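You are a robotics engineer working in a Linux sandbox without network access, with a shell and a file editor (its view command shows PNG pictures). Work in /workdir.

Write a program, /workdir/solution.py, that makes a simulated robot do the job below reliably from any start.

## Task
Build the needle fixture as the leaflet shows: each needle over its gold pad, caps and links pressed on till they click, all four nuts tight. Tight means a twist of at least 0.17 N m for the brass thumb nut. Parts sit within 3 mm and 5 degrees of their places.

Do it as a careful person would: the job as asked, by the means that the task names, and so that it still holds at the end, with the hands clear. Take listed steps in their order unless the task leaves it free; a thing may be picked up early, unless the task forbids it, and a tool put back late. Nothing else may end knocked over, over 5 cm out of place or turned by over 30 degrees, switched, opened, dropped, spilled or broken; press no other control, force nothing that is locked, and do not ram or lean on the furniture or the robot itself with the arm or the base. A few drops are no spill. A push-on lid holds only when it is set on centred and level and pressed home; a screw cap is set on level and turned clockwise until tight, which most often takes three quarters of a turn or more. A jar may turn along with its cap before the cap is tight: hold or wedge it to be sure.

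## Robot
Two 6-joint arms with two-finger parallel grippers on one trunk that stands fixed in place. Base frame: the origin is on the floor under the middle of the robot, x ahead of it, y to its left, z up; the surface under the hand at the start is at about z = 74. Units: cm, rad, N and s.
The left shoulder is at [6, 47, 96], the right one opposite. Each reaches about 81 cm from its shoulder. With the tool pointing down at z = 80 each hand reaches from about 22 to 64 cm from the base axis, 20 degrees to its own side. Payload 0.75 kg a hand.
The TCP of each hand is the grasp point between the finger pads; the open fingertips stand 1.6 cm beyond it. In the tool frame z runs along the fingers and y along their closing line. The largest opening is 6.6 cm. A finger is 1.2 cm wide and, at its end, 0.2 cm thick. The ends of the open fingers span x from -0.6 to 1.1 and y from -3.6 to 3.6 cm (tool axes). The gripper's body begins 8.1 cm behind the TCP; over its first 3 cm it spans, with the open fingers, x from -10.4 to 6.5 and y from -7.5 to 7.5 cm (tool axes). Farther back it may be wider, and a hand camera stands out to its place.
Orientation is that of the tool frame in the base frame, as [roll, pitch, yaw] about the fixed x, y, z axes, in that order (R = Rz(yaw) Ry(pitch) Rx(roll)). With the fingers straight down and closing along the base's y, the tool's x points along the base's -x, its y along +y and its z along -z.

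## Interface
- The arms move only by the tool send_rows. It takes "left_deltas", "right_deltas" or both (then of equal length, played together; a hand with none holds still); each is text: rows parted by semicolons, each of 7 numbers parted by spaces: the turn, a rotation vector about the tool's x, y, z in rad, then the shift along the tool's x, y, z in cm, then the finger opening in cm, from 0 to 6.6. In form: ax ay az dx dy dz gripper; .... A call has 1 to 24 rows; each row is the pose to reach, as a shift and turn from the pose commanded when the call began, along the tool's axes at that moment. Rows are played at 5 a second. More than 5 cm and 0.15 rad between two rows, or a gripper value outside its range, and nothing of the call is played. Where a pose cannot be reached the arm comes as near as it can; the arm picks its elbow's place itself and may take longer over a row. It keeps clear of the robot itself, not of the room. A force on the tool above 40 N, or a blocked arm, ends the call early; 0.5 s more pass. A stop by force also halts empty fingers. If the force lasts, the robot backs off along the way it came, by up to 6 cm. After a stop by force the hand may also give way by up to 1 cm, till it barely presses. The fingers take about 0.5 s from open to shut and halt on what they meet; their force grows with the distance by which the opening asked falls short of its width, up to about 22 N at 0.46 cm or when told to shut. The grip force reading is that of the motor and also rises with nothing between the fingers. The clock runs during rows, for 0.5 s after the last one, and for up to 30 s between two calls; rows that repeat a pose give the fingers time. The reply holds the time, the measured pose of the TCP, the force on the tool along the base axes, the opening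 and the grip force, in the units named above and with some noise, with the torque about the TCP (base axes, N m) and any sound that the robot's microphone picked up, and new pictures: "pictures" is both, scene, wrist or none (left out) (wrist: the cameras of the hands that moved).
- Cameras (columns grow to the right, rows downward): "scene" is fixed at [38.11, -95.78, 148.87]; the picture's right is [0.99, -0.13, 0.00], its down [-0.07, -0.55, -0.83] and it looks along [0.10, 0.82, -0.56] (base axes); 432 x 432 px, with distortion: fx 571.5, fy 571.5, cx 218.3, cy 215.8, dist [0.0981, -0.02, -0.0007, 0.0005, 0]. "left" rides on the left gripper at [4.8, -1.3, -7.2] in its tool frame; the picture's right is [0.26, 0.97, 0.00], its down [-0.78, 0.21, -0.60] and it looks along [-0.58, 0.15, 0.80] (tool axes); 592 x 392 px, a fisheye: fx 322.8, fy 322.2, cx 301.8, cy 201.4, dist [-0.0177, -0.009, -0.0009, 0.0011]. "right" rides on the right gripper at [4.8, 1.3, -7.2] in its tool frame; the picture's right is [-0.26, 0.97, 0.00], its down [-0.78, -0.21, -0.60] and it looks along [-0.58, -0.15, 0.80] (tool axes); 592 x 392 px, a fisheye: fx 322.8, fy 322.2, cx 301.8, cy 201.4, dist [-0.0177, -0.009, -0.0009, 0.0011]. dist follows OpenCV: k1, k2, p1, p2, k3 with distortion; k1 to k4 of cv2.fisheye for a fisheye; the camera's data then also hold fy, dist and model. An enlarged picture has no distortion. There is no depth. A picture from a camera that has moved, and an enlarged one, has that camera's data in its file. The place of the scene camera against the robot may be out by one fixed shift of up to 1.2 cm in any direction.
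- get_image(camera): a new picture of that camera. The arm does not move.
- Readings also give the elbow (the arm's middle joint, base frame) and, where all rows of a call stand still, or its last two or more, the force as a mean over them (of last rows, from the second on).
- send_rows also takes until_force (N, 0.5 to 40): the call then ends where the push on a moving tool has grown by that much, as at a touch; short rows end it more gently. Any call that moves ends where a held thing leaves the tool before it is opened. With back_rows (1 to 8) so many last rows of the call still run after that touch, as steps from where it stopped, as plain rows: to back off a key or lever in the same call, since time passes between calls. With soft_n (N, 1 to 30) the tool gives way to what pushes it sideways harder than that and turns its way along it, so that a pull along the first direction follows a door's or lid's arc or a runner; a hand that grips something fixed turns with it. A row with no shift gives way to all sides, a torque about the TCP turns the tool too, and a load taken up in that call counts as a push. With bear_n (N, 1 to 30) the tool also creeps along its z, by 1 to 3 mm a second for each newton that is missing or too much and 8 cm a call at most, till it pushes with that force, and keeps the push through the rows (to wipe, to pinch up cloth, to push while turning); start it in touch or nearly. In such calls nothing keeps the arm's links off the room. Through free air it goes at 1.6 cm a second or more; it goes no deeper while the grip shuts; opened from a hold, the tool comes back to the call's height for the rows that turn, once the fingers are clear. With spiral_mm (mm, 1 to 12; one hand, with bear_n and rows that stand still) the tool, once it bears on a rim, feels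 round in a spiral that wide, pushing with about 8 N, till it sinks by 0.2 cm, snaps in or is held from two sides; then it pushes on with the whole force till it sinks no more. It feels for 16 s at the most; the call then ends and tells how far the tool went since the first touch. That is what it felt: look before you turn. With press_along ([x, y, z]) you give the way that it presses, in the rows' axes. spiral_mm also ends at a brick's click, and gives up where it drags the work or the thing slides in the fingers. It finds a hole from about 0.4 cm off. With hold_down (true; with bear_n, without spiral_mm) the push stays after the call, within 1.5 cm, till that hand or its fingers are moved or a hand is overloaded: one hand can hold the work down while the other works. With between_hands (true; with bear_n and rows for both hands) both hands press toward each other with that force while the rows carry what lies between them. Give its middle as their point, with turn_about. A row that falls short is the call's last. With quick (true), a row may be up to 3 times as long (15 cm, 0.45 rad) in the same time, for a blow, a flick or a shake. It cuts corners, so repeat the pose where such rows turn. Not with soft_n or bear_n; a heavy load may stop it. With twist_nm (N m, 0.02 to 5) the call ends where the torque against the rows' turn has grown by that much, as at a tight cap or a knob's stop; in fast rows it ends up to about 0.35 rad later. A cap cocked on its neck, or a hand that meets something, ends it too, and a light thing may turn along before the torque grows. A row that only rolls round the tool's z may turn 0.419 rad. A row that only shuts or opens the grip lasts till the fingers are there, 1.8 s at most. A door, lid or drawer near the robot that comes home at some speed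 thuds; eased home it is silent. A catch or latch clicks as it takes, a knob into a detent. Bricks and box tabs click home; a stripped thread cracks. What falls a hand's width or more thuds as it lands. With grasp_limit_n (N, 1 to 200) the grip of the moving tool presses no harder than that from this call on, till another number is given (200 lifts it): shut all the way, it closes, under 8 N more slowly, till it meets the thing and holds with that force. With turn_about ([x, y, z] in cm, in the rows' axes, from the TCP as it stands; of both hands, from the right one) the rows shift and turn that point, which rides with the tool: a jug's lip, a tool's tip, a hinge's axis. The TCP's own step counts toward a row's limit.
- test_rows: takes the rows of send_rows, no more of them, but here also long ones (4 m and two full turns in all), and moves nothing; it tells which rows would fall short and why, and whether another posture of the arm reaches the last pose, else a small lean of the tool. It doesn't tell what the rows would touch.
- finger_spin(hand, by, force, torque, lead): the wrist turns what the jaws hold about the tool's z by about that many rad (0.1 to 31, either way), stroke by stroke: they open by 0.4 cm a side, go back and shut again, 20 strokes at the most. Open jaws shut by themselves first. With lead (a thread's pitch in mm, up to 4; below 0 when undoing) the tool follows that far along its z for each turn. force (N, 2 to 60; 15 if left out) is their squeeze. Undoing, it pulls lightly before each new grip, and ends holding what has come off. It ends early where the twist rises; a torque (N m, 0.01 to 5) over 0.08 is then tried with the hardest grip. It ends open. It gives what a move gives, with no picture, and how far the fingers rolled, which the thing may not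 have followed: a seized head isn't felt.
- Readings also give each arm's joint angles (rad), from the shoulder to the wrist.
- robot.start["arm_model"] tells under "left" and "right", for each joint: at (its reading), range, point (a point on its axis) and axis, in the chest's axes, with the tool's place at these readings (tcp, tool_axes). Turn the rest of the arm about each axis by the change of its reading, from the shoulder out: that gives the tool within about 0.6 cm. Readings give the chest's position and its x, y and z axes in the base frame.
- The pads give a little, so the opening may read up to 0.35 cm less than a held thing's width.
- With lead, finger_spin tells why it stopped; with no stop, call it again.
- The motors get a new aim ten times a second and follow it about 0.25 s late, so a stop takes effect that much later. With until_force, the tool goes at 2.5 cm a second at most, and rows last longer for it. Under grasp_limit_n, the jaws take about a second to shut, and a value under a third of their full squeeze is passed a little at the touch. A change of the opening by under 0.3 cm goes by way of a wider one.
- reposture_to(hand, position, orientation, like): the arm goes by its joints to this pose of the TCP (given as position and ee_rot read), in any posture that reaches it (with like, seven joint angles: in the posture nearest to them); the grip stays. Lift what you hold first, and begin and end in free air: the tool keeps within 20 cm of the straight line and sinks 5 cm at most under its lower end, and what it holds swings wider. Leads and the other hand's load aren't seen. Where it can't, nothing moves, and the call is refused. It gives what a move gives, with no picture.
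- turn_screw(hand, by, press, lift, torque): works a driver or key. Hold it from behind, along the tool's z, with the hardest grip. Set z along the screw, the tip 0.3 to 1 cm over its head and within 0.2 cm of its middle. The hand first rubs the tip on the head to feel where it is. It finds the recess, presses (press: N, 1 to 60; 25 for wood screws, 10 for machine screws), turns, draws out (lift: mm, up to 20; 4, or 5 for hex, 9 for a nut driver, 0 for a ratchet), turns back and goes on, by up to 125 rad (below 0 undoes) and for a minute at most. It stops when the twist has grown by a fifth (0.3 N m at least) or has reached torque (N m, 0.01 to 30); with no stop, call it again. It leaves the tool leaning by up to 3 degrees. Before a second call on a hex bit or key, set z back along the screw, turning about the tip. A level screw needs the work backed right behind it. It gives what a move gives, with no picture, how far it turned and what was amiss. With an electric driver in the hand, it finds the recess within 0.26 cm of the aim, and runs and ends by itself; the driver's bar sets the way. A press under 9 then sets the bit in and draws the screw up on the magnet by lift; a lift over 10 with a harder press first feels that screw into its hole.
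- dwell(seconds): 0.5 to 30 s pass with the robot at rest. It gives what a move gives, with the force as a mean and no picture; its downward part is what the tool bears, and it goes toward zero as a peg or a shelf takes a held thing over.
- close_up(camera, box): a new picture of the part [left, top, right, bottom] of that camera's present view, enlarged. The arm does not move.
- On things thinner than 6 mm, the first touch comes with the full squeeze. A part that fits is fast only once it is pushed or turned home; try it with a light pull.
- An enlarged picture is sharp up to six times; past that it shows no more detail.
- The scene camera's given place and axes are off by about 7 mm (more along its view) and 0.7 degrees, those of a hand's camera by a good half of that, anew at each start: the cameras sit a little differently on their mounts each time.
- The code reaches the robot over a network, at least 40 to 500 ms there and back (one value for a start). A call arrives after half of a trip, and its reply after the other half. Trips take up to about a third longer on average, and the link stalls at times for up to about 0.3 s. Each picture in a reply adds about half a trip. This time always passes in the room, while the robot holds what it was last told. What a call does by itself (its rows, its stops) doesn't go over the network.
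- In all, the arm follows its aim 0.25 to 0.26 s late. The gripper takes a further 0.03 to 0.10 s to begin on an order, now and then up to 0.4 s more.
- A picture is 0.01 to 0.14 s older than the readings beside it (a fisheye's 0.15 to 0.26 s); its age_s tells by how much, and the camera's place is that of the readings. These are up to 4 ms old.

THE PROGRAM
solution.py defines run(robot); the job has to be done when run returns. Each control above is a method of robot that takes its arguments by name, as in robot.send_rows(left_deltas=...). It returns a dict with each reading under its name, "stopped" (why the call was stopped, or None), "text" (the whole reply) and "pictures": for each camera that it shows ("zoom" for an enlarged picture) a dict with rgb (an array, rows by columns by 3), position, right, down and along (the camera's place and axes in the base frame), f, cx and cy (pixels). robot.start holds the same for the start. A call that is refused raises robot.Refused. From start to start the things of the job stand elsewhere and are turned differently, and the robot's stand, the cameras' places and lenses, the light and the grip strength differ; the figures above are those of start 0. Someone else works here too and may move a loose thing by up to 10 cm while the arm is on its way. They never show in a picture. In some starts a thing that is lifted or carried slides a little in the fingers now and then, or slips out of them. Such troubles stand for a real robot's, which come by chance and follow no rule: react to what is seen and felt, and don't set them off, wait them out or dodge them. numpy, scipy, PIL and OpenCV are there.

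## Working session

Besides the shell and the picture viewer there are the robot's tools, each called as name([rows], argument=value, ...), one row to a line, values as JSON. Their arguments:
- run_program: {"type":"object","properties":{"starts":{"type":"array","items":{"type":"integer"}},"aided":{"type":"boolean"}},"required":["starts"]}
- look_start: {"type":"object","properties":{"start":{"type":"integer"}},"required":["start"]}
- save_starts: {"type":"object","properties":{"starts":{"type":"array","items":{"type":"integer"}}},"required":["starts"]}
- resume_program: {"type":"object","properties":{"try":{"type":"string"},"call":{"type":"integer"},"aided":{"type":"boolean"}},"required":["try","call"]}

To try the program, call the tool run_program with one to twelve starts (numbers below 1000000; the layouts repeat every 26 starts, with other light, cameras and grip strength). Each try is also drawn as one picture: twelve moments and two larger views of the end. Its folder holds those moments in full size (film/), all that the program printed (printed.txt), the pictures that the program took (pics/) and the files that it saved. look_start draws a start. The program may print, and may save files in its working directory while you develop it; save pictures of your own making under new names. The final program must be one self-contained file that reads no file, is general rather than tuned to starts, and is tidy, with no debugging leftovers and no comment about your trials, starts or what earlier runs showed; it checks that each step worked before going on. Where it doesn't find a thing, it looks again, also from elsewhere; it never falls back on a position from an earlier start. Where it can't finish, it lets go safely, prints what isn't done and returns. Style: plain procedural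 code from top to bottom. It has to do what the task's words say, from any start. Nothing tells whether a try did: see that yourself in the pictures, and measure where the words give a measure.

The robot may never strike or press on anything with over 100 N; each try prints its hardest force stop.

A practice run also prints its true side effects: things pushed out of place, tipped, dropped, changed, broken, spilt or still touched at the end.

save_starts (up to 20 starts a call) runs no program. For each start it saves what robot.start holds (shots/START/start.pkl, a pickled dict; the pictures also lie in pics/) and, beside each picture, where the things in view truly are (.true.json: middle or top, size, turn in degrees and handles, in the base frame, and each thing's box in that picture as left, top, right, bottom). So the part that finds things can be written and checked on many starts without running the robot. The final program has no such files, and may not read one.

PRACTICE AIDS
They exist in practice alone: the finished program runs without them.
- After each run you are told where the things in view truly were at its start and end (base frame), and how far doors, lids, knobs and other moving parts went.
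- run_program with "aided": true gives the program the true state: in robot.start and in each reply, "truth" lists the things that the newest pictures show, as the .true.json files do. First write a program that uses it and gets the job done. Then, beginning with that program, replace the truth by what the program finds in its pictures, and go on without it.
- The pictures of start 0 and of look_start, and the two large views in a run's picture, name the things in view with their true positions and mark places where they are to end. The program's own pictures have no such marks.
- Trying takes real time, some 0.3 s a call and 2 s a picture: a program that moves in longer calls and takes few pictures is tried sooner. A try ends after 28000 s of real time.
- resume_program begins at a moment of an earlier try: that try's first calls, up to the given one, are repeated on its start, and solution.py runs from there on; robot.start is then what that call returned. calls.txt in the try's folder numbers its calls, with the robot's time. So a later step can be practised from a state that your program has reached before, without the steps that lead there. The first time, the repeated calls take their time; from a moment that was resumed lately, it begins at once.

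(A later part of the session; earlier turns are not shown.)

run_program(starts=[95,65,71,54,29,58,60,38,41,42,44,61], aided=true)

```text
start 95: the program ran to its end; ended at 2098 s after 959 calls; force stops 0; side effects: none; picture: runs/026_start95/film.png
truly, at the start (base frame, cm): fixture base middle [50.5, -16.5, 76.5], turned -90.0 degrees; board nest middle [32.7, -38.2, 74.6], turned -142.0 degrees; red test board middle [32.3, -25.2, 74.8], turned -95.0 degrees; steel pillar middle [61.2, -11.1, 75.2], turned 3.0 degrees; red needle arm middle [55.0, 7.8, 74.5], turned -85.0 degrees; steel pillar middle [46.8, -40.7, 75.2], turned -167.0 degrees; yellow needle arm middle [37.9, -11.1, 74.5], turned -78.0 degrees; steel pillar middle [28.8, -10.2, 75.2], turned -93.0 degrees; green needle arm middle [55.8, 0.6, 75.9], turned -1.0 degrees; steel pillar middle [55.3, -29.6, 75.2], turned -99.0 degrees; black needle arm middle [48.8, -0.7, 75.1], turned 172.0 degrees; white retaining cap middle [47.3, -33.4, 74.8], turned -19.0 degrees; white retaining cap middle [33.5, -5.6, 74.8], turned -83.0 degrees; brass thumb nut middle [30.1, -14.7, 75.0], turned -169.0 degrees; brass thumb nut middle [36.2, -16.1, 75.0], turned 134.0 degrees; brass thumb nut middle [55.2, -38.5, 75.0], turned 80.0 degrees
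truly, at the end (base frame, cm): fixture base middle [46.2, -19.7, 76.5], turned -102.0 degrees; board nest middle [43.3, -19.0, 75.7], turned -102.0 degrees; red test board middle [43.4, -19.0, 76.9], turned -102.0 degrees; steel pillar middle [49.8, -27.8, 76.3], turned 168.0 degrees; red needle arm middle [49.5, -15.0, 77.3], turned -70.0 degrees; steel pillar middle [50.7, -23.1, 76.3], turned -149.0 degrees; yellow needle arm middle [48.7, -18.4, 77.3], turned -91.0 degrees; steel pillar middle [51.8, -18.4, 76.3], turned 78.0 degrees; green needle arm middle [48.0, -21.8, 77.3], turned -114.0 degrees; steel pillar middle [52.8, -13.7, 76.3], turned -69.0 degrees; black needle arm middle [47.2, -25.2, 77.3], turned -135.0 degrees; white retaining cap middle [44.5, -13.6, 77.2], turned 13.0 degrees; white retaining cap middle [42.1, -24.5, 77.2], turned -111.0 degrees; brass thumb nut middle [51.8, -18.5, 79.4], turned 70.0 degrees; brass thumb nut middle [52.8, -13.8, 79.4], turned -168.0 degrees; brass thumb nut middle [50.8, -23.2, 79.4], turned -131.0 degrees
The fixture is built.
troubles 3 cpu 463 wall 3731 MB 278

start 65: the program ran to its end; ended at 1358 s after 637 calls; force stops 0; side effects: nj link black on the floor; picture: runs/026_start65/film.png
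truly, at the start (base frame, cm): fixture base middle [55.5, 8.5, 76.5], turned -90.0 degrees; board nest middle [41.5, 13.7, 74.6], turned -87.0 degrees; red test board middle [35.3, -1.0, 74.8], turned -14.0 degrees; steel pillar middle [59.6, -13.3, 75.2], turned 126.0 degrees; red needle arm middle [48.5, 31.9, 75.9], turned -176.0 degrees; steel pillar middle [53.5, -7.1, 75.2], turned -77.0 degrees; yellow needle arm middle [41.2, 18.8, 75.1], turned 115.0 degrees; steel pillar middle [57.5, -9.2, 75.2], turned -64.0 degrees; green needle arm middle [57.7, 28.3, 75.8], turned -127.0 degrees; steel pillar middle [42.4, -2.4, 75.2], turned -88.0 degrees; black needle arm middle [71.9, 36.0, 74.5], turned 173.0 degrees; white retaining cap middle [33.1, 11.3, 74.8], turned -68.0 degrees; white retaining cap middle [33.8, -17.2, 74.8], turned -179.0 degrees; brass thumb nut middle [43.7, -11.5, 75.0], turned 157.0 degrees; brass thumb nut middle [49.3, -11.4, 75.0], turned 176.0 degrees; brass thumb nut middle [33.2, -7.4, 75.0], turned 98.0 degrees
truly, at the end (base frame, cm): fixture base middle [38.9, -9.4, 76.5], turned -100.0 degrees; board nest middle [36.0, -8.9, 75.7], turned -100.0 degrees; red test board middle [36.0, -8.8, 76.9], turned -100.0 degrees; steel pillar middle [59.6, -13.3, 75.2], turned 126.0 degrees; red needle arm middle [48.5, 31.9, 75.9], turned -176.0 degrees; steel pillar middle [48.8, -30.0, 75.2], turned -145.0 degrees; yellow needle arm middle [35.7, 8.9, 74.5], turned 136.0 degrees; steel pillar middle [33.8, -41.3, 75.2], turned 160.0 degrees; green needle arm middle [57.7, 28.3, 75.8], turned -127.0 degrees; steel pillar middle [37.9, -24.6, 75.2], turned -6.0 degrees; black needle arm middle [71.9, 36.0, 74.5], turned 173.0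 degrees; white retaining cap middle [35.0, -14.4, 77.2], turned -18.0 degrees; white retaining cap middle [36.9, -3.4, 77.2], turned 126.0 degrees; brass thumb nut middle [43.8, -29.7, 75.0], turned 88.0 degrees; brass thumb nut middle [53.1, -18.3, 75.0], turned 124.0 degrees; brass thumb nut middle [39.4, -41.0, 75.0], turned 26.0 degrees
Stopped: no black link is to be found
Not done: black link, pillar, pillar, pillar, pillar, red arm, yellow arm, green arm, black arm, nut, nut, nut, nut
troubles 6 cpu 417 wall 2541 MB 231

start 71: the program ran to its end; ended at 2435 s after 939 calls; force stops 0; side effects: none; picture: runs/026_start71/film.png
truly, at the start (base frame, cm): fixture base middle [55.5, -1.5, 76.5], turned -90.0 degrees; board nest middle [41.5, 3.7, 74.6], turned -87.0 degrees; red test board middle [41.7, -8.9, 74.8], turned -88.0 degrees; steel pillar middle [33.1, -23.2, 75.2], turned 133.0 degrees; red needle arm middle [59.8, 15.9, 75.8], turned -124.0 degrees; steel pillar middle [61.6, -21.3, 75.2], turned 122.0 degrees; yellow needle arm middle [37.9, 5.0, 75.1], turned -16.0 degrees; steel pillar middle [58.0, -14.8, 75.2], turned -58.0 degrees; green needle arm middle [73.3, 24.7, 74.5], turned -108.0 degrees; steel pillar middle [62.2, -15.7, 75.2], turned -172.0 degrees; black needle arm middle [52.2, 16.3, 75.9], turned 0.0 degrees; white retaining cap middle [40.9, -20.6, 74.8], turned 109.0 degrees; white retaining cap middle [32.9, -2.1, 74.8], turned -98.0 degrees; brass thumb nut middle [34.7, -15.4, 75.0], turned 73.0 degrees; brass thumb nut middle [48.2, -17.8, 75.0], turned -123.0 degrees; brass thumb nut middle [41.1, -27.8, 75.0], turned -64.0 degrees
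truly, at the end (base frame, cm): fixture base middle [40.6, -12.9, 76.5], turned -119.0 degrees; board nest middle [38.0, -11.4, 75.7], turned -119.0 degrees; red test board middle [38.1, -11.4, 76.9], turned -119.0 degrees; steel pillar middle [46.3, -13.3, 76.3], turned 162.0 degrees; red needle arm middle [45.0, -9.3, 77.3], turned -86.0 degrees; steel pillar middle [44.0, -17.5, 76.3], turned 129.0 degrees; yellow needle arm middle [43.3, -12.4, 77.3], turned -107.0 degrees; steel pillar middle [48.6, -9.1, 76.3], turned 38.0 degrees; green needle arm middle [41.7, -15.5, 77.3], turned -130.0 degrees; steel pillar middle [41.7, -21.6, 76.3], turned 61.0 degrees; black needle arm middle [40.0, -18.6, 77.3], turned -151.0 degrees; white retaining cap middle [35.3, -16.4, 77.2], turned 26.0 degrees; white retaining cap middle [40.6, -6.5, 77.2], turned 158.0 degrees; brass thumb nut middle [46.3, -13.3, 79.4], turned 49.0 degrees; brass thumb nut middle [41.7, -21.7, 79.4], turned -146.0 degrees; brass thumb nut middle [44.0, -17.5, 79.4], turned 91.0 degrees
The fixture is built.
troubles 6 cpu 337 wall 3895 MB 227

start 54: the program ran to its end; ended at 2357 s after 1084 calls; force stops 0; side effects: none; picture: runs/026_start54/film.png
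truly, at the start (base frame, cm): fixture base middle [60.5, -6.5, 76.5], turned -90.0 degrees; board nest middle [44.4, -7.3, 74.6], turned 6.0 degrees; red test board middle [39.6, -17.5, 74.8], turned -75.0 degrees; steel pillar middle [48.3, -32.1, 75.2], turned 167.0 degrees; red needle arm middle [45.6, 1.0, 74.5], turned -51.0 degrees; steel pillar middle [71.2, -22.1, 75.2], turned 89.0 degrees; yellow needle arm middle [52.6, 11.8, 75.9], turned 0.0 degrees; steel pillar middle [45.9, -18.3, 75.2], turned 9.0 degrees; green needle arm middle [38.1, 20.0, 74.5], turned 87.0 degrees; steel pillar middle [73.4, -29.0, 75.2], turned -160.0 degrees; black needle arm middle [60.2, 10.2, 75.6], turned -69.0 degrees; white retaining cap middle [49.5, 20.1, 74.8], turned 27.0 degrees; white retaining cap middle [62.6, -29.7, 74.8], turned 1.0 degrees; brass thumb nut middle [58.4, -24.6, 75.0], turned -124.0 degrees; brass thumb nut middle [47.5, -22.5, 75.0], turned 121.0 degrees; brass thumb nut middle [65.7, -22.5, 75.0], turned -163.0 degrees
truly, at the end (base frame, cm): fixture base middle [45.3, -18.7, 76.5], turned -109.0 degrees; board nest middle [42.5, -17.7, 75.7], turned 71.0 degrees; red test board middle [42.6, -17.7, 76.9], turned -109.0 degrees; steel pillar middle [52.6, -13.6, 76.3], turned 138.0 degrees; red needle arm middle [49.1, -14.4, 77.3], turned -77.0 degrees; steel pillar middle [47.9, -27.1, 76.3], turned 88.0 degrees; yellow needle arm middle [47.9, -17.8, 77.3], turned -97.0 degrees; steel pillar middle [51.0, -18.1, 76.3], turned 131.0 degrees; green needle arm middle [46.8, -21.0, 77.3], turned -121.0 degrees; steel pillar middle [49.4, -22.7, 76.3], turned 40.0 degrees; black needle arm middle [45.6, -24.3, 77.3], turned -142.0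 degrees; white retaining cap middle [40.6, -23.0, 77.2], turned 53.0 degrees; white retaining cap middle [44.3, -12.4, 77.2], turned -108.0 degrees; brass thumb nut middle [51.0, -18.1, 79.4], turned 44.0 degrees; brass thumb nut middle [52.6, -13.6, 79.4], turned 88.0 degrees; brass thumb nut middle [47.8, -27.2, 79.4], turned 177.0 degrees
The fixture is built.
troubles 13 cpu 433 wall 4043 MB 231

start 29: the program ran to its end; ended at 2369 s after 991 calls; force stops 0; side effects: none; picture: runs/026_start29/film.png
truly, at the start (base frame, cm): fixture base middle [55.5, -6.5, 76.5], turned -90.0 degrees; board nest middle [41.1, -0.6, 74.6], turned -90.0 degrees; red test board middle [41.9, -14.0, 74.8], turned -88.0 degrees; steel pillar middle [58.6, -20.7, 75.2], turned 168.0 degrees; red needle arm middle [59.2, 11.4, 75.9], turned 2.0 degrees; steel pillar middle [50.8, -33.3, 75.2], turned -39.0 degrees; yellow needle arm middle [30.8, 1.3, 74.5], turned -179.0 degrees; steel pillar middle [40.5, -21.5, 75.2], turned 65.0 degrees; green needle arm middle [47.4, 11.5, 75.6], turned -166.0 degrees; steel pillar middle [55.9, -24.6, 75.2], turned 159.0 degrees; black needle arm middle [39.2, 4.6, 74.9], turned 74.0 degrees; white retaining cap middle [33.7, -6.0, 74.8], turned 12.0 degrees; white retaining cap middle [35.4, -19.0, 74.8], turned -54.0 degrees; brass thumb nut middle [36.1, -29.4, 75.0], turned 51.0 degrees; brass thumb nut middle [48.8, -20.2, 75.0], turned 102.0 degrees; brass thumb nut middle [44.0, -28.8, 75.0], turned -155.0 degrees
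truly, at the end (base frame, cm): fixture base middle [44.0, -16.0, 76.5], turned -116.0 degrees; board nest middle [41.3, -14.6, 75.7], turned -116.0 degrees; red test board middle [41.3, -14.6, 76.9], turned -116.0 degrees; steel pillar middle [45.4, -24.7, 76.3], turned -155.0 degrees; red needle arm middle [48.2, -12.2, 77.3], turned -84.0 degrees; steel pillar middle [51.8, -11.8, 76.3], turned -155.0 degrees; yellow needle arm middle [46.7, -15.3, 77.3], turned -104.0 degrees; steel pillar middle [49.7, -16.1, 76.3], turned 86.0 degrees; green needle arm middle [45.2, -18.5, 77.3], turned -128.0 degrees; steel pillar middle [47.6, -20.4, 76.3], turned -133.0 degrees; black needle arm middle [43.6, -21.6, 77.3], turned -149.0 degrees; white retaining cap middle [38.8, -19.7, 77.2], turned 13.0 degrees; white retaining cap middle [43.7, -9.7, 77.2], turned -156.0 degrees; brass thumb nut middle [47.6, -20.5, 79.4], turned 95.0 degrees; brass thumb nut middle [51.8, -11.8, 79.4], turned 70.0 degrees; brass thumb nut middle [49.7, -16.1, 79.4], turned 169.0 degrees
The fixture is built.
troubles 7 cpu 362 wall 3916 MB 228

start 58: the program ran to its end; ended at 696 s after 420 calls; force stops 0; side effects: none; picture: runs/026_start58/film.png
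truly, at the start (base frame, cm): fixture base middle [55.5, 8.5, 76.5], turned -90.0 degrees; board nest middle [38.0, 14.4, 74.6], turned -90.0 degrees; red test board middle [57.0, -9.2, 74.8], turned -76.0 degrees; steel pillar middle [49.2, -11.4, 75.2], turned 150.0 degrees; red needle arm middle [56.6, 25.5, 75.9], turned -154.0 degrees; steel pillar middle [41.8, -14.9, 75.2], turned -49.0 degrees; yellow needle arm middle [49.1, 26.6, 75.9], turned 11.0 degrees; steel pillar middle [56.3, -18.5, 75.2], turned -108.0 degrees; green needle arm middle [64.0, 36.1, 75.6], turned 172.0 degrees; steel pillar middle [32.0, -4.9, 75.2], turned -46.0 degrees; black needle arm middle [37.7, 18.7, 75.1], turned -52.0 degrees; white retaining cap middle [43.9, -0.9, 74.8], turned -23.0 degrees; white retaining cap middle [38.0, -6.4, 74.8], turned 113.0 degrees; brass thumb nut middle [50.4, -16.1, 75.0], turned 121.0 degrees; brass thumb nut middle [36.7, -16.1, 75.0], turned -173.0 degrees; brass thumb nut middle [36.3, 2.1, 75.0], turned -124.0 degrees
truly, at the end (base frame, cm): fixture base middle [55.5, 8.5, 76.5], turned -90.0 degrees; board nest middle [52.5, 8.5, 75.7], turned -90.0 degrees; red test board middle [52.6, 8.6, 76.9], turned -90.0 degrees; steel pillar middle [49.2, -11.4, 75.2], turned 150.0 degrees; red needle arm middle [56.6, 25.5, 75.9], turned -154.0 degrees; steel pillar middle [41.8, -14.9, 75.2], turned -49.0 degrees; yellow needle arm middle [49.1, 26.6, 75.9], turned 11.0 degrees; steel pillar middle [56.3, -18.5, 75.2], turned -108.0 degrees; green needle arm middle [64.0, 36.1, 75.6], turned 172.0 degrees; steel pillar middle [32.0, -4.9, 75.2], turned -46.0 degrees; black needle arm middle [33.6, -12.2, 74.5], turned -6.0 degrees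; white retaining cap middle [44.0, -1.0, 74.8], turned -23.0 degrees; white retaining cap middle [38.0, -6.4, 74.8], turned 113.0 degrees; brass thumb nut middle [50.4, -16.1, 75.0], turned 121.0 degrees; brass thumb nut middle [36.7, -16.1, 75.0], turned -173.0 degrees; brass thumb nut middle [36.3, 2.1, 75.0], turned -124.0 degrees
Stopped: no board is to be found
Not done: board, cap, cap, red link, black link, pillar, pillar, pillar, pillar, red arm, yellow arm, green arm, black arm, nut, nut, nut, nut
troubles 6 cpu 165 wall 1512 MB 219

start 60: the program ran to its end; ended at 1000 s after 456 calls; force stops 0; side effects: none; picture: runs/026_start60/film.png
truly, at the start (base frame, cm): fixture base middle [55.5, -1.5, 76.5], turned -90.0 degrees; board nest middle [41.5, 3.7, 74.6], turned -87.0 degrees; red test board middle [40.8, -11.3, 74.8], turned -98.0 degrees; steel pillar middle [52.2, -22.3, 75.2], turned 131.0 degrees; red needle arm middle [68.5, 26.4, 74.5], turned -63.0 degrees; steel pillar middle [63.9, -16.2, 75.2], turned -117.0 degrees; yellow needle arm middle [43.0, 9.0, 75.4], turned 30.0 degrees; steel pillar middle [56.7, -23.1, 75.2], turned -38.0 degrees; green needle arm middle [60.9, 14.6, 76.0], turned -9.0 degrees; steel pillar middle [46.7, -16.7, 75.2], turned -160.0 degrees; black needle arm middle [52.2, 16.3, 75.9], turned 0.0 degrees; white retaining cap middle [32.7, 4.4, 74.8], turned -107.0 degrees; white retaining cap middle [33.7, -2.8, 74.8], turned -24.0 degrees; brass thumb nut middle [41.9, -24.6, 75.0], turned 7.0 degrees; brass thumb nut middle [34.1, -11.8, 75.0], turned -51.0 degrees; brass thumb nut middle [56.3, -17.5, 75.0], turned -170.0 degrees
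truly, at the end (base frame, cm): fixture base middle [55.5, -1.5, 76.5], turned -90.0 degrees; board nest middle [45.0, 3.0, 74.6], turned -92.0 degrees; red test board middle [40.8, -11.3, 74.8], turned -98.0 degrees; steel pillar middle [52.2, -22.3, 75.2], turned 131.0 degrees; red needle arm middle [68.5, 26.4, 74.5], turned -63.0 degrees; steel pillar middle [63.9, -16.2, 75.2], turned -117.0 degrees; yellow needle arm middle [35.7, -18.0, 74.6], turned 175.0 degrees; steel pillar middle [56.7, -23.1, 75.2], turned -38.0 degrees; green needle arm middle [60.9, 14.6, 76.0], turned -9.0 degrees; steel pillar middle [46.7, -16.7, 75.2], turned -160.0 degrees; black needle arm middle [52.2, 16.3, 75.9], turned 0.0 degrees; white retaining cap middle [32.7, 4.4, 74.8], turned -107.0 degrees; white retaining cap middle [33.7, -2.8, 74.8], turned -24.0 degrees; brass thumb nut middle [41.9, -24.6, 75.0], turned 7.0 degrees; brass thumb nut middle [34.1, -11.8, 75.0], turned -51.0 degrees; brass thumb nut middle [56.3, -17.5, 75.0], turned -170.0 degrees
Not done: nest, board, cap, cap, red link, black link, pillar, pillar, pillar, pillar, red arm, yellow arm, green arm, black arm, nut, nut, nut, nut
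troubles 25 cpu 212 wall 1750 MB 271

start 38: the program ran to its end; ended at 2042 s after 1175 calls; force stops 0; side effects: none; picture: runs/026_start38/film.png
truly, at the start (base frame, cm): fixture base middle [55.5, -11.5, 76.5], turned -90.0 degrees; board nest middle [42.7, -8.4, 74.6], turned -83.0 degrees; red test board middle [37.2, -22.8, 74.8], turned -9.0 degrees; steel pillar middle [40.0, -34.7, 75.2], turned 140.0 degrees; red needle arm middle [61.6, 6.3, 74.7], turned 92.0 degrees; steel pillar middle [45.2, -19.7, 75.2], turned -163.0 degrees; yellow needle arm middle [33.5, -10.0, 74.5], turned -53.0 degrees; steel pillar middle [64.5, -30.3, 75.2], turned -123.0 degrees; green needle arm middle [62.7, 14.2, 74.5], turned -70.0 degrees; steel pillar middle [44.0, -37.1, 75.2], turned 14.0 degrees; black needle arm middle [52.2, 6.3, 75.9], turned 0.0 degrees; white retaining cap middle [33.6, -31.3, 74.8], turned -25.0 degrees; white retaining cap middle [35.0, -16.1, 74.8], turned -90.0 degrees; brass thumb nut middle [54.0, -32.9, 75.0], turned 17.0 degrees; brass thumb nut middle [51.9, -27.2, 75.0], turned 18.0 degrees; brass thumb nut middle [45.1, -25.9, 75.0], turned 145.0 degrees
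truly, at the end (base frame, cm): fixture base middle [45.3, -19.8, 76.5], turned -109.0 degrees; board nest middle [42.6, -18.8, 75.7], turned 71.0 degrees; red test board middle [42.6, -18.8, 76.9], turned -109.0 degrees; steel pillar middle [40.0, -34.7, 75.2], turned 140.0 degrees; red needle arm middle [61.6, 6.3, 74.7], turned 92.0 degrees; steel pillar middle [38.5, -4.6, 75.2], turned -141.0 degrees; yellow needle arm middle [33.5, -10.0, 74.5], turned -53.0 degrees; steel pillar middle [64.5, -30.3, 75.2], turned -123.0 degrees; green needle arm middle [62.7, 14.2, 74.5], turned -70.0 degrees; steel pillar middle [44.0, -37.1, 75.2], turned 14.0 degrees; black needle arm middle [52.2, 6.3, 75.9], turned 0.0 degrees; white retaining cap middle [44.4, -13.6, 77.2], turned -14.0 degrees; white retaining cap middle [40.6, -24.1, 77.2], turned 160.0 degrees; brass thumb nut middle [54.0, -32.9, 75.0], turned 17.0 degrees; brass thumb nut middle [50.8, -36.1, 75.0], turned -161.0 degrees; brass thumb nut middle [32.5, -20.7, 75.0], turned -21.0 degrees
Stopped: no red link is to be found
Not done: red link, black link, pillar, pillar, pillar, pillar, red arm, yellow arm, green arm, black arm, nut, nut, nut, nut
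troubles 10 cpu 560 wall 3734 MB 242

start 41: the program ran to its end; ended at 2382 s after 921 calls; force stops 0; side effects: nj arm1 is still touched; picture: runs/026_start41/film.png
truly, at the start (base frame, cm): fixture base middle [55.5, -1.5, 76.5], turned -90.0 degrees; board nest middle [41.5, 3.7, 74.6], turned -87.0 degrees; red test board middle [41.1, -9.9, 74.8], turned -102.0 degrees; steel pillar middle [57.6, -15.8, 75.2], turned -36.0 degrees; red needle arm middle [56.8, 16.3, 75.9], turned 0.0 degrees; steel pillar middle [32.6, -19.2, 75.2], turned 92.0 degrees; yellow needle arm middle [62.8, 27.7, 74.5], turned 112.0 degrees; steel pillar middle [49.8, -18.0, 75.2], turned -167.0 degrees; green needle arm middle [49.8, 17.5, 75.0], turned 94.0 degrees; steel pillar middle [53.7, -17.0, 75.2], turned 139.0 degrees; black needle arm middle [41.8, 5.6, 75.1], turned -142.0 degrees; white retaining cap middle [33.4, 9.5, 74.8], turned -102.0 degrees; white retaining cap middle [32.8, -0.7, 74.8], turned -27.0 degrees; brass thumb nut middle [65.6, -19.3, 75.0], turned -158.0 degrees; brass thumb nut middle [39.0, -24.1, 75.0], turned 74.0 degrees; brass thumb nut middle [33.3, -28.9, 75.0], turned -77.0 degrees
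truly, at the end (base frame, cm): fixture base middle [43.4, -15.7, 76.5], turned -100.0 degrees; board nest middle [40.5, -15.2, 75.7], turned -100.0 degrees; red test board middle [40.6, -15.1, 76.9], turned -100.0 degrees; steel pillar middle [48.2, -19.0, 76.3], turned -97.0 degrees; red needle arm middle [46.5, -10.9, 77.3], turned -68.0 degrees; steel pillar middle [49.8, -9.6, 76.3], turned -51.0 degrees; yellow needle arm middle [7.9, -6.3, 14.6], turned 64.0 degrees; steel pillar middle [49.0, -14.2, 76.3], turned -46.0 degrees; green needle arm middle [49.8, 17.5, 75.0], turned 94.0 degrees; steel pillar middle [47.3, -23.7, 76.3], turned -35.0 degrees; black needle arm middle [63.0, -23.2, 74.5], turned 84.0 degrees; white retaining cap middle [39.5, -20.7, 77.2], turned -50.0 degrees; white retaining cap middle [41.5, -9.7, 77.2], turned -22.0 degrees; brass thumb nut middle [65.6, -19.3, 75.0], turned -158.0 degrees; brass thumb nut middle [33.5, -39.8, 75.0], turned 138.0 degrees; brass thumb nut middle [33.3, -28.9, 75.0], turned -77.0 degrees
Stopped: no yellow arm is to be found
Not done: yellow arm, green arm, black arm, nut, nut, nut, nut
troubles 6 cpu 479 wall 3602 MB 233

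start 42: the program ran to its end; ended at 2394 s after 1120 calls; force stops 0; side effects: none; picture: runs/026_start42/film.png
truly, at the start (base frame, cm): fixture base middle [55.5, -1.5, 76.5], turned -90.0 degrees; board nest middle [41.6, 1.5, 74.6], turned -78.0 degrees; red test board middle [40.3, -13.1, 74.8], turned -20.0 degrees; steel pillar middle [35.0, -26.3, 75.2], turned -13.0 degrees; red needle arm middle [56.8, 16.3, 75.9], turned 0.0 degrees; steel pillar middle [32.3, 5.7, 75.2], turned 42.0 degrees; yellow needle arm middle [38.4, 8.8, 74.5], turned 124.0 degrees; steel pillar middle [41.6, -25.8, 75.2], turned 75.0 degrees; green needle arm middle [61.4, 16.8, 75.9], turned 0.0 degrees; steel pillar middle [48.1, -14.4, 75.2], turned -140.0 degrees; black needle arm middle [46.6, 14.8, 75.9], turned 12.0 degrees; white retaining cap middle [49.6, -22.1, 74.8], turned -53.0 degrees; white retaining cap middle [31.2, -11.8, 74.8], turned -119.0 degrees; brass thumb nut middle [65.7, -15.0, 75.0], turned 171.0 degrees; brass thumb nut middle [55.9, -19.7, 75.0], turned -40.0 degrees; brass thumb nut middle [67.6, -24.0, 75.0], turned 125.0 degrees
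truly, at the end (base frame, cm): fixture base middle [40.8, -12.2, 76.5], turned -110.0 degrees; board nest middle [38.0, -11.2, 75.7], turned -110.0 degrees; red test board middle [38.1, -11.1, 76.9], turned -111.0 degrees; steel pillar middle [35.0, -26.3, 75.2], turned -13.0 degrees; red needle arm middle [56.8, 16.3, 75.9], turned 0.0 degrees; steel pillar middle [32.3, 5.7, 75.2], turned 42.0 degrees; yellow needle arm middle [38.4, 8.8, 74.5], turned 124.0 degrees; steel pillar middle [41.6, -25.8, 75.2], turned 75.0 degrees; green needle arm middle [61.4, 16.8, 75.9], turned 0.0 degrees; steel pillar middle [56.9, -24.1, 75.2], turned -126.0 degrees; black needle arm middle [46.6, 14.8, 75.9], turned 12.0 degrees; white retaining cap middle [36.0, -16.4, 77.3], turned -34.0 degrees; white retaining cap middle [39.9, -5.9, 77.2], turned 133.0 degrees; brass thumb nut middle [65.7, -15.0, 75.0], turned 171.0 degrees; brass thumb nut middle [55.9, -19.7, 75.0], turned -40.0 degrees; brass thumb nut middle [67.6, -24.0, 75.0], turned 125.0 degrees
Stopped: no red link is to be found
Not done: red link, black link, pillar, pillar, pillar, pillar, red arm, yellow arm, green arm, black arm, nut, nut, nut, nut
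troubles 8 cpu 472 wall 3691 MB 229

start 44: the program ran to its end; ended at 1115 s after 477 calls; force stops 0; side effects: none; picture: runs/026_start44/film.png
truly, at the start (base frame, cm): fixture base middle [55.5, -1.5, 76.5], turned -90.0 degrees; board nest middle [36.8, 2.3, 74.6], turned -154.0 degrees; red test board middle [40.6, -8.8, 74.8], turned 179.0 degrees; steel pillar middle [54.1, -19.9, 75.2], turned -170.0 degrees; red needle arm middle [56.8, 16.3, 75.9], turned 0.0 degrees; steel pillar middle [48.0, -16.0, 75.2], turned -136.0 degrees; yellow needle arm middle [68.2, 25.8, 74.5], turned -154.0 degrees; steel pillar middle [64.0, -21.8, 75.2], turned -114.0 degrees; green needle arm middle [43.8, 1.0, 74.5], turned -37.0 degrees; steel pillar middle [44.9, -21.2, 75.2], turned -108.0 degrees; black needle arm middle [49.2, 19.9, 75.9], turned -130.0 degrees; white retaining cap middle [39.6, -16.1, 74.8], turned -100.0 degrees; white retaining cap middle [52.4, -27.2, 74.8], turned 151.0 degrees; brass thumb nut middle [32.3, -12.0, 75.0], turned -85.0 degrees; brass thumb nut middle [59.7, -24.1, 75.0], turned 73.0 degrees; brass thumb nut middle [63.0, -16.7, 75.0], turned -145.0 degrees
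truly, at the end (base frame, cm): fixture base middle [40.6, -13.3, 76.5], turned -112.0 degrees; board nest middle [37.9, -12.1, 75.7], turned -112.0 degrees; red test board middle [37.9, -12.1, 76.9], turned -112.0 degrees; steel pillar middle [55.1, -22.2, 75.2], turned -57.0 degrees; red needle arm middle [56.8, 16.3, 75.9], turned 0.0 degrees; steel pillar middle [32.1, 0.3, 75.2], turned -93.0 degrees; yellow needle arm middle [68.2, 25.8, 74.5], turned -154.0 degrees; steel pillar middle [64.0, -21.8, 75.2], turned -114.0 degrees; green needle arm middle [34.7, 7.4, 74.5], turned -177.0 degrees; steel pillar middle [42.0, -28.5, 75.2], turned -40.0 degrees; black needle arm middle [49.2, 19.9, 75.9], turned -130.0 degrees; white retaining cap middle [39.9, -7.0, 77.2], turned -31.0 degrees; white retaining cap middle [35.8, -17.4, 77.2], turned -140.0 degrees; brass thumb nut middle [32.7, -26.0, 75.0], turned -107.0 degrees; brass thumb nut middle [59.7, -24.1, 75.0], turned 73.0 degrees; brass thumb nut middle [63.0, -16.7, 75.0], turned -145.0 degrees
Not done: black link, pillar, pillar, pillar, pillar, red arm, yellow arm, green arm, black arm, nut, nut, nut, nut
troubles 32 cpu 293 wall 2010 MB 231

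start 61: the program ran to its end; ended at 43 s after 23 calls; force stops 0; side effects: none; picture: runs/026_start61/film.png
truly, at the start (base frame, cm): fixture base middle [55.5, 8.5, 76.5], turned -90.0 degrees; board nest middle [39.5, 15.7, 74.6], turned -97.0 degrees; red test board middle [42.9, 1.9, 74.8], turned -95.0 degrees; steel pillar middle [59.6, -10.8, 75.2], turned -71.0 degrees; red needle arm middle [52.9, 34.2, 74.5], turned -83.0 degrees; steel pillar middle [31.3, 12.9, 75.2], turned 99.0 degrees; yellow needle arm middle [64.9, 34.4, 74.5], turned 2.0 degrees; steel pillar middle [44.8, -7.0, 75.2], turned 12.0 degrees; green needle arm middle [58.7, 22.9, 75.2], turned 131.0 degrees; steel pillar middle [65.0, -4.4, 75.2], turned -87.0 degrees; black needle arm middle [52.2, 26.3, 75.9], turned 0.0 degrees; white retaining cap middle [32.5, 20.9, 74.8], turned 2.0 degrees; white retaining cap middle [34.3, -5.9, 74.8], turned -162.0 degrees; brass thumb nut middle [54.0, -8.1, 75.0], turned -163.0 degrees; brass thumb nut middle [36.6, -12.2, 75.0], turned -19.0 degrees; brass thumb nut middle [40.5, -16.8, 75.0], turned 3.0 degrees
truly, at the end (base frame, cm): fixture base middle [55.5, 8.5, 76.5], turned -90.0 degrees; board nest middle [39.5, 15.7, 74.6], turned -97.0 degrees; red test board middle [42.9, 1.9, 74.8], turned -95.0 degrees; steel pillar middle [59.6, -10.8, 75.2], turned -71.0 degrees; red needle arm middle [52.9, 34.2, 74.5], turned -83.0 degrees; steel pillar middle [31.3, 12.9, 75.2], turned 99.0 degrees; yellow needle arm middle [64.9, 34.4, 74.5], turned 2.0 degrees; steel pillar middle [44.8, -7.0, 75.2], turned 12.0 degrees; green needle arm middle [58.7, 22.9, 75.2], turned 131.0 degrees; steel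 pillar middle [65.0, -4.4, 75.2], turned -87.0 degrees; black needle arm middle [52.2, 26.3, 75.9], turned 0.0 degrees; white retaining cap middle [32.5, 20.9, 74.8], turned 2.0 degrees; white retaining cap middle [34.3, -5.9, 74.8], turned -162.0 degrees; brass thumb nut middle [54.0, -8.1, 75.0], turned -163.0 degrees; brass thumb nut middle [36.6, -12.2, 75.0], turned -19.0 degrees; brass thumb nut middle [40.5, -16.8, 75.0], turned 3.0 degrees
Stopped: the base is not to be found
Not done: nest, board, cap, cap, red link, black link, pillar, pillar, pillar, pillar, red arm, yellow arm, green arm, black arm, nut, nut, nut, nut
troubles 0 cpu 10 wall 92 MB 141
```

```bash
cd /workdir; ls; ls src dev | head -120; wc -l src/*; ls tries 2>/dev/null | tail -5
```

```text
__pycache__
dev
pics
runs
shots
solution.py
src
start0
dev:
a1.py
a10.py
a11.py
a12.py
a13.py
a14.py
a2.py
a3.py
a4.py
a5.py
a6.py
a7.py
a8.py
a9.py
b1.py
b2.py
ba1.pkl
ba2.pkl
build.sh
c1.py
common.py
dims.py
dry.py
dry2.py
e1.py
e10.py
e11.py
e12.py
e13.py
e14.py
e2.py
e21.py
e22.py
e23.py
e24.py
e25.py
e26.py
e27.py
e28.py
e29.py
e3.py
e30.py
e31.py
e32.py
e33.py
e34.py
e35.py
e36.py
e37.py
e38.py
e39.py
e4.py
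e40.py
e41.py
e42.py
e43.py
e44.py
e45.py
e5.py
e6.py
e7.py
e8.py
e9.py
ed.py
g1.py
g2.py
h1.py
h2.py
h3.py
hook.py
k1.py
k2.py
k3.py
k4.py
kin.pkl
lay.py
lib0.py
m1.py
mock.py
n.sh
off.py
p1.py
p2.py
p3.py
s1.py
s2.py
s3.py
s4.py
sol.py
t1.py
t2.py
t3.py
t4.py
t5.py
t6.py
t7.py
t8.py
t9.py
u1.py
u2.py
u3.py
v1.py
v2.py
v3.py
v4.py
v5.py
v6.py
vis.py
w1.py
w10.py
w11.py
w2.py
w3.py
w4.py
w5.py
w6.py
w7.py
w8.py
w9.py
    62 src/00_head.py
    40 src/03_parts.py
    58 src/04_steps.py
    19 src/05_dots.py
    86 src/10_geom.py
   191 src/20_arm.py
   138 src/30_camera.py
   166 src/40_calibrate.py
   145 src/45_start.py
   377 src/50_shapes.py
    94 src/55_map.py
   194 src/57_stock.py
   232 src/60_plan.py
   188 src/70_carry.py
   259 src/75_fit.py
   142 src/80_drag.py
    97 src/90_run.py
  2488 total
```

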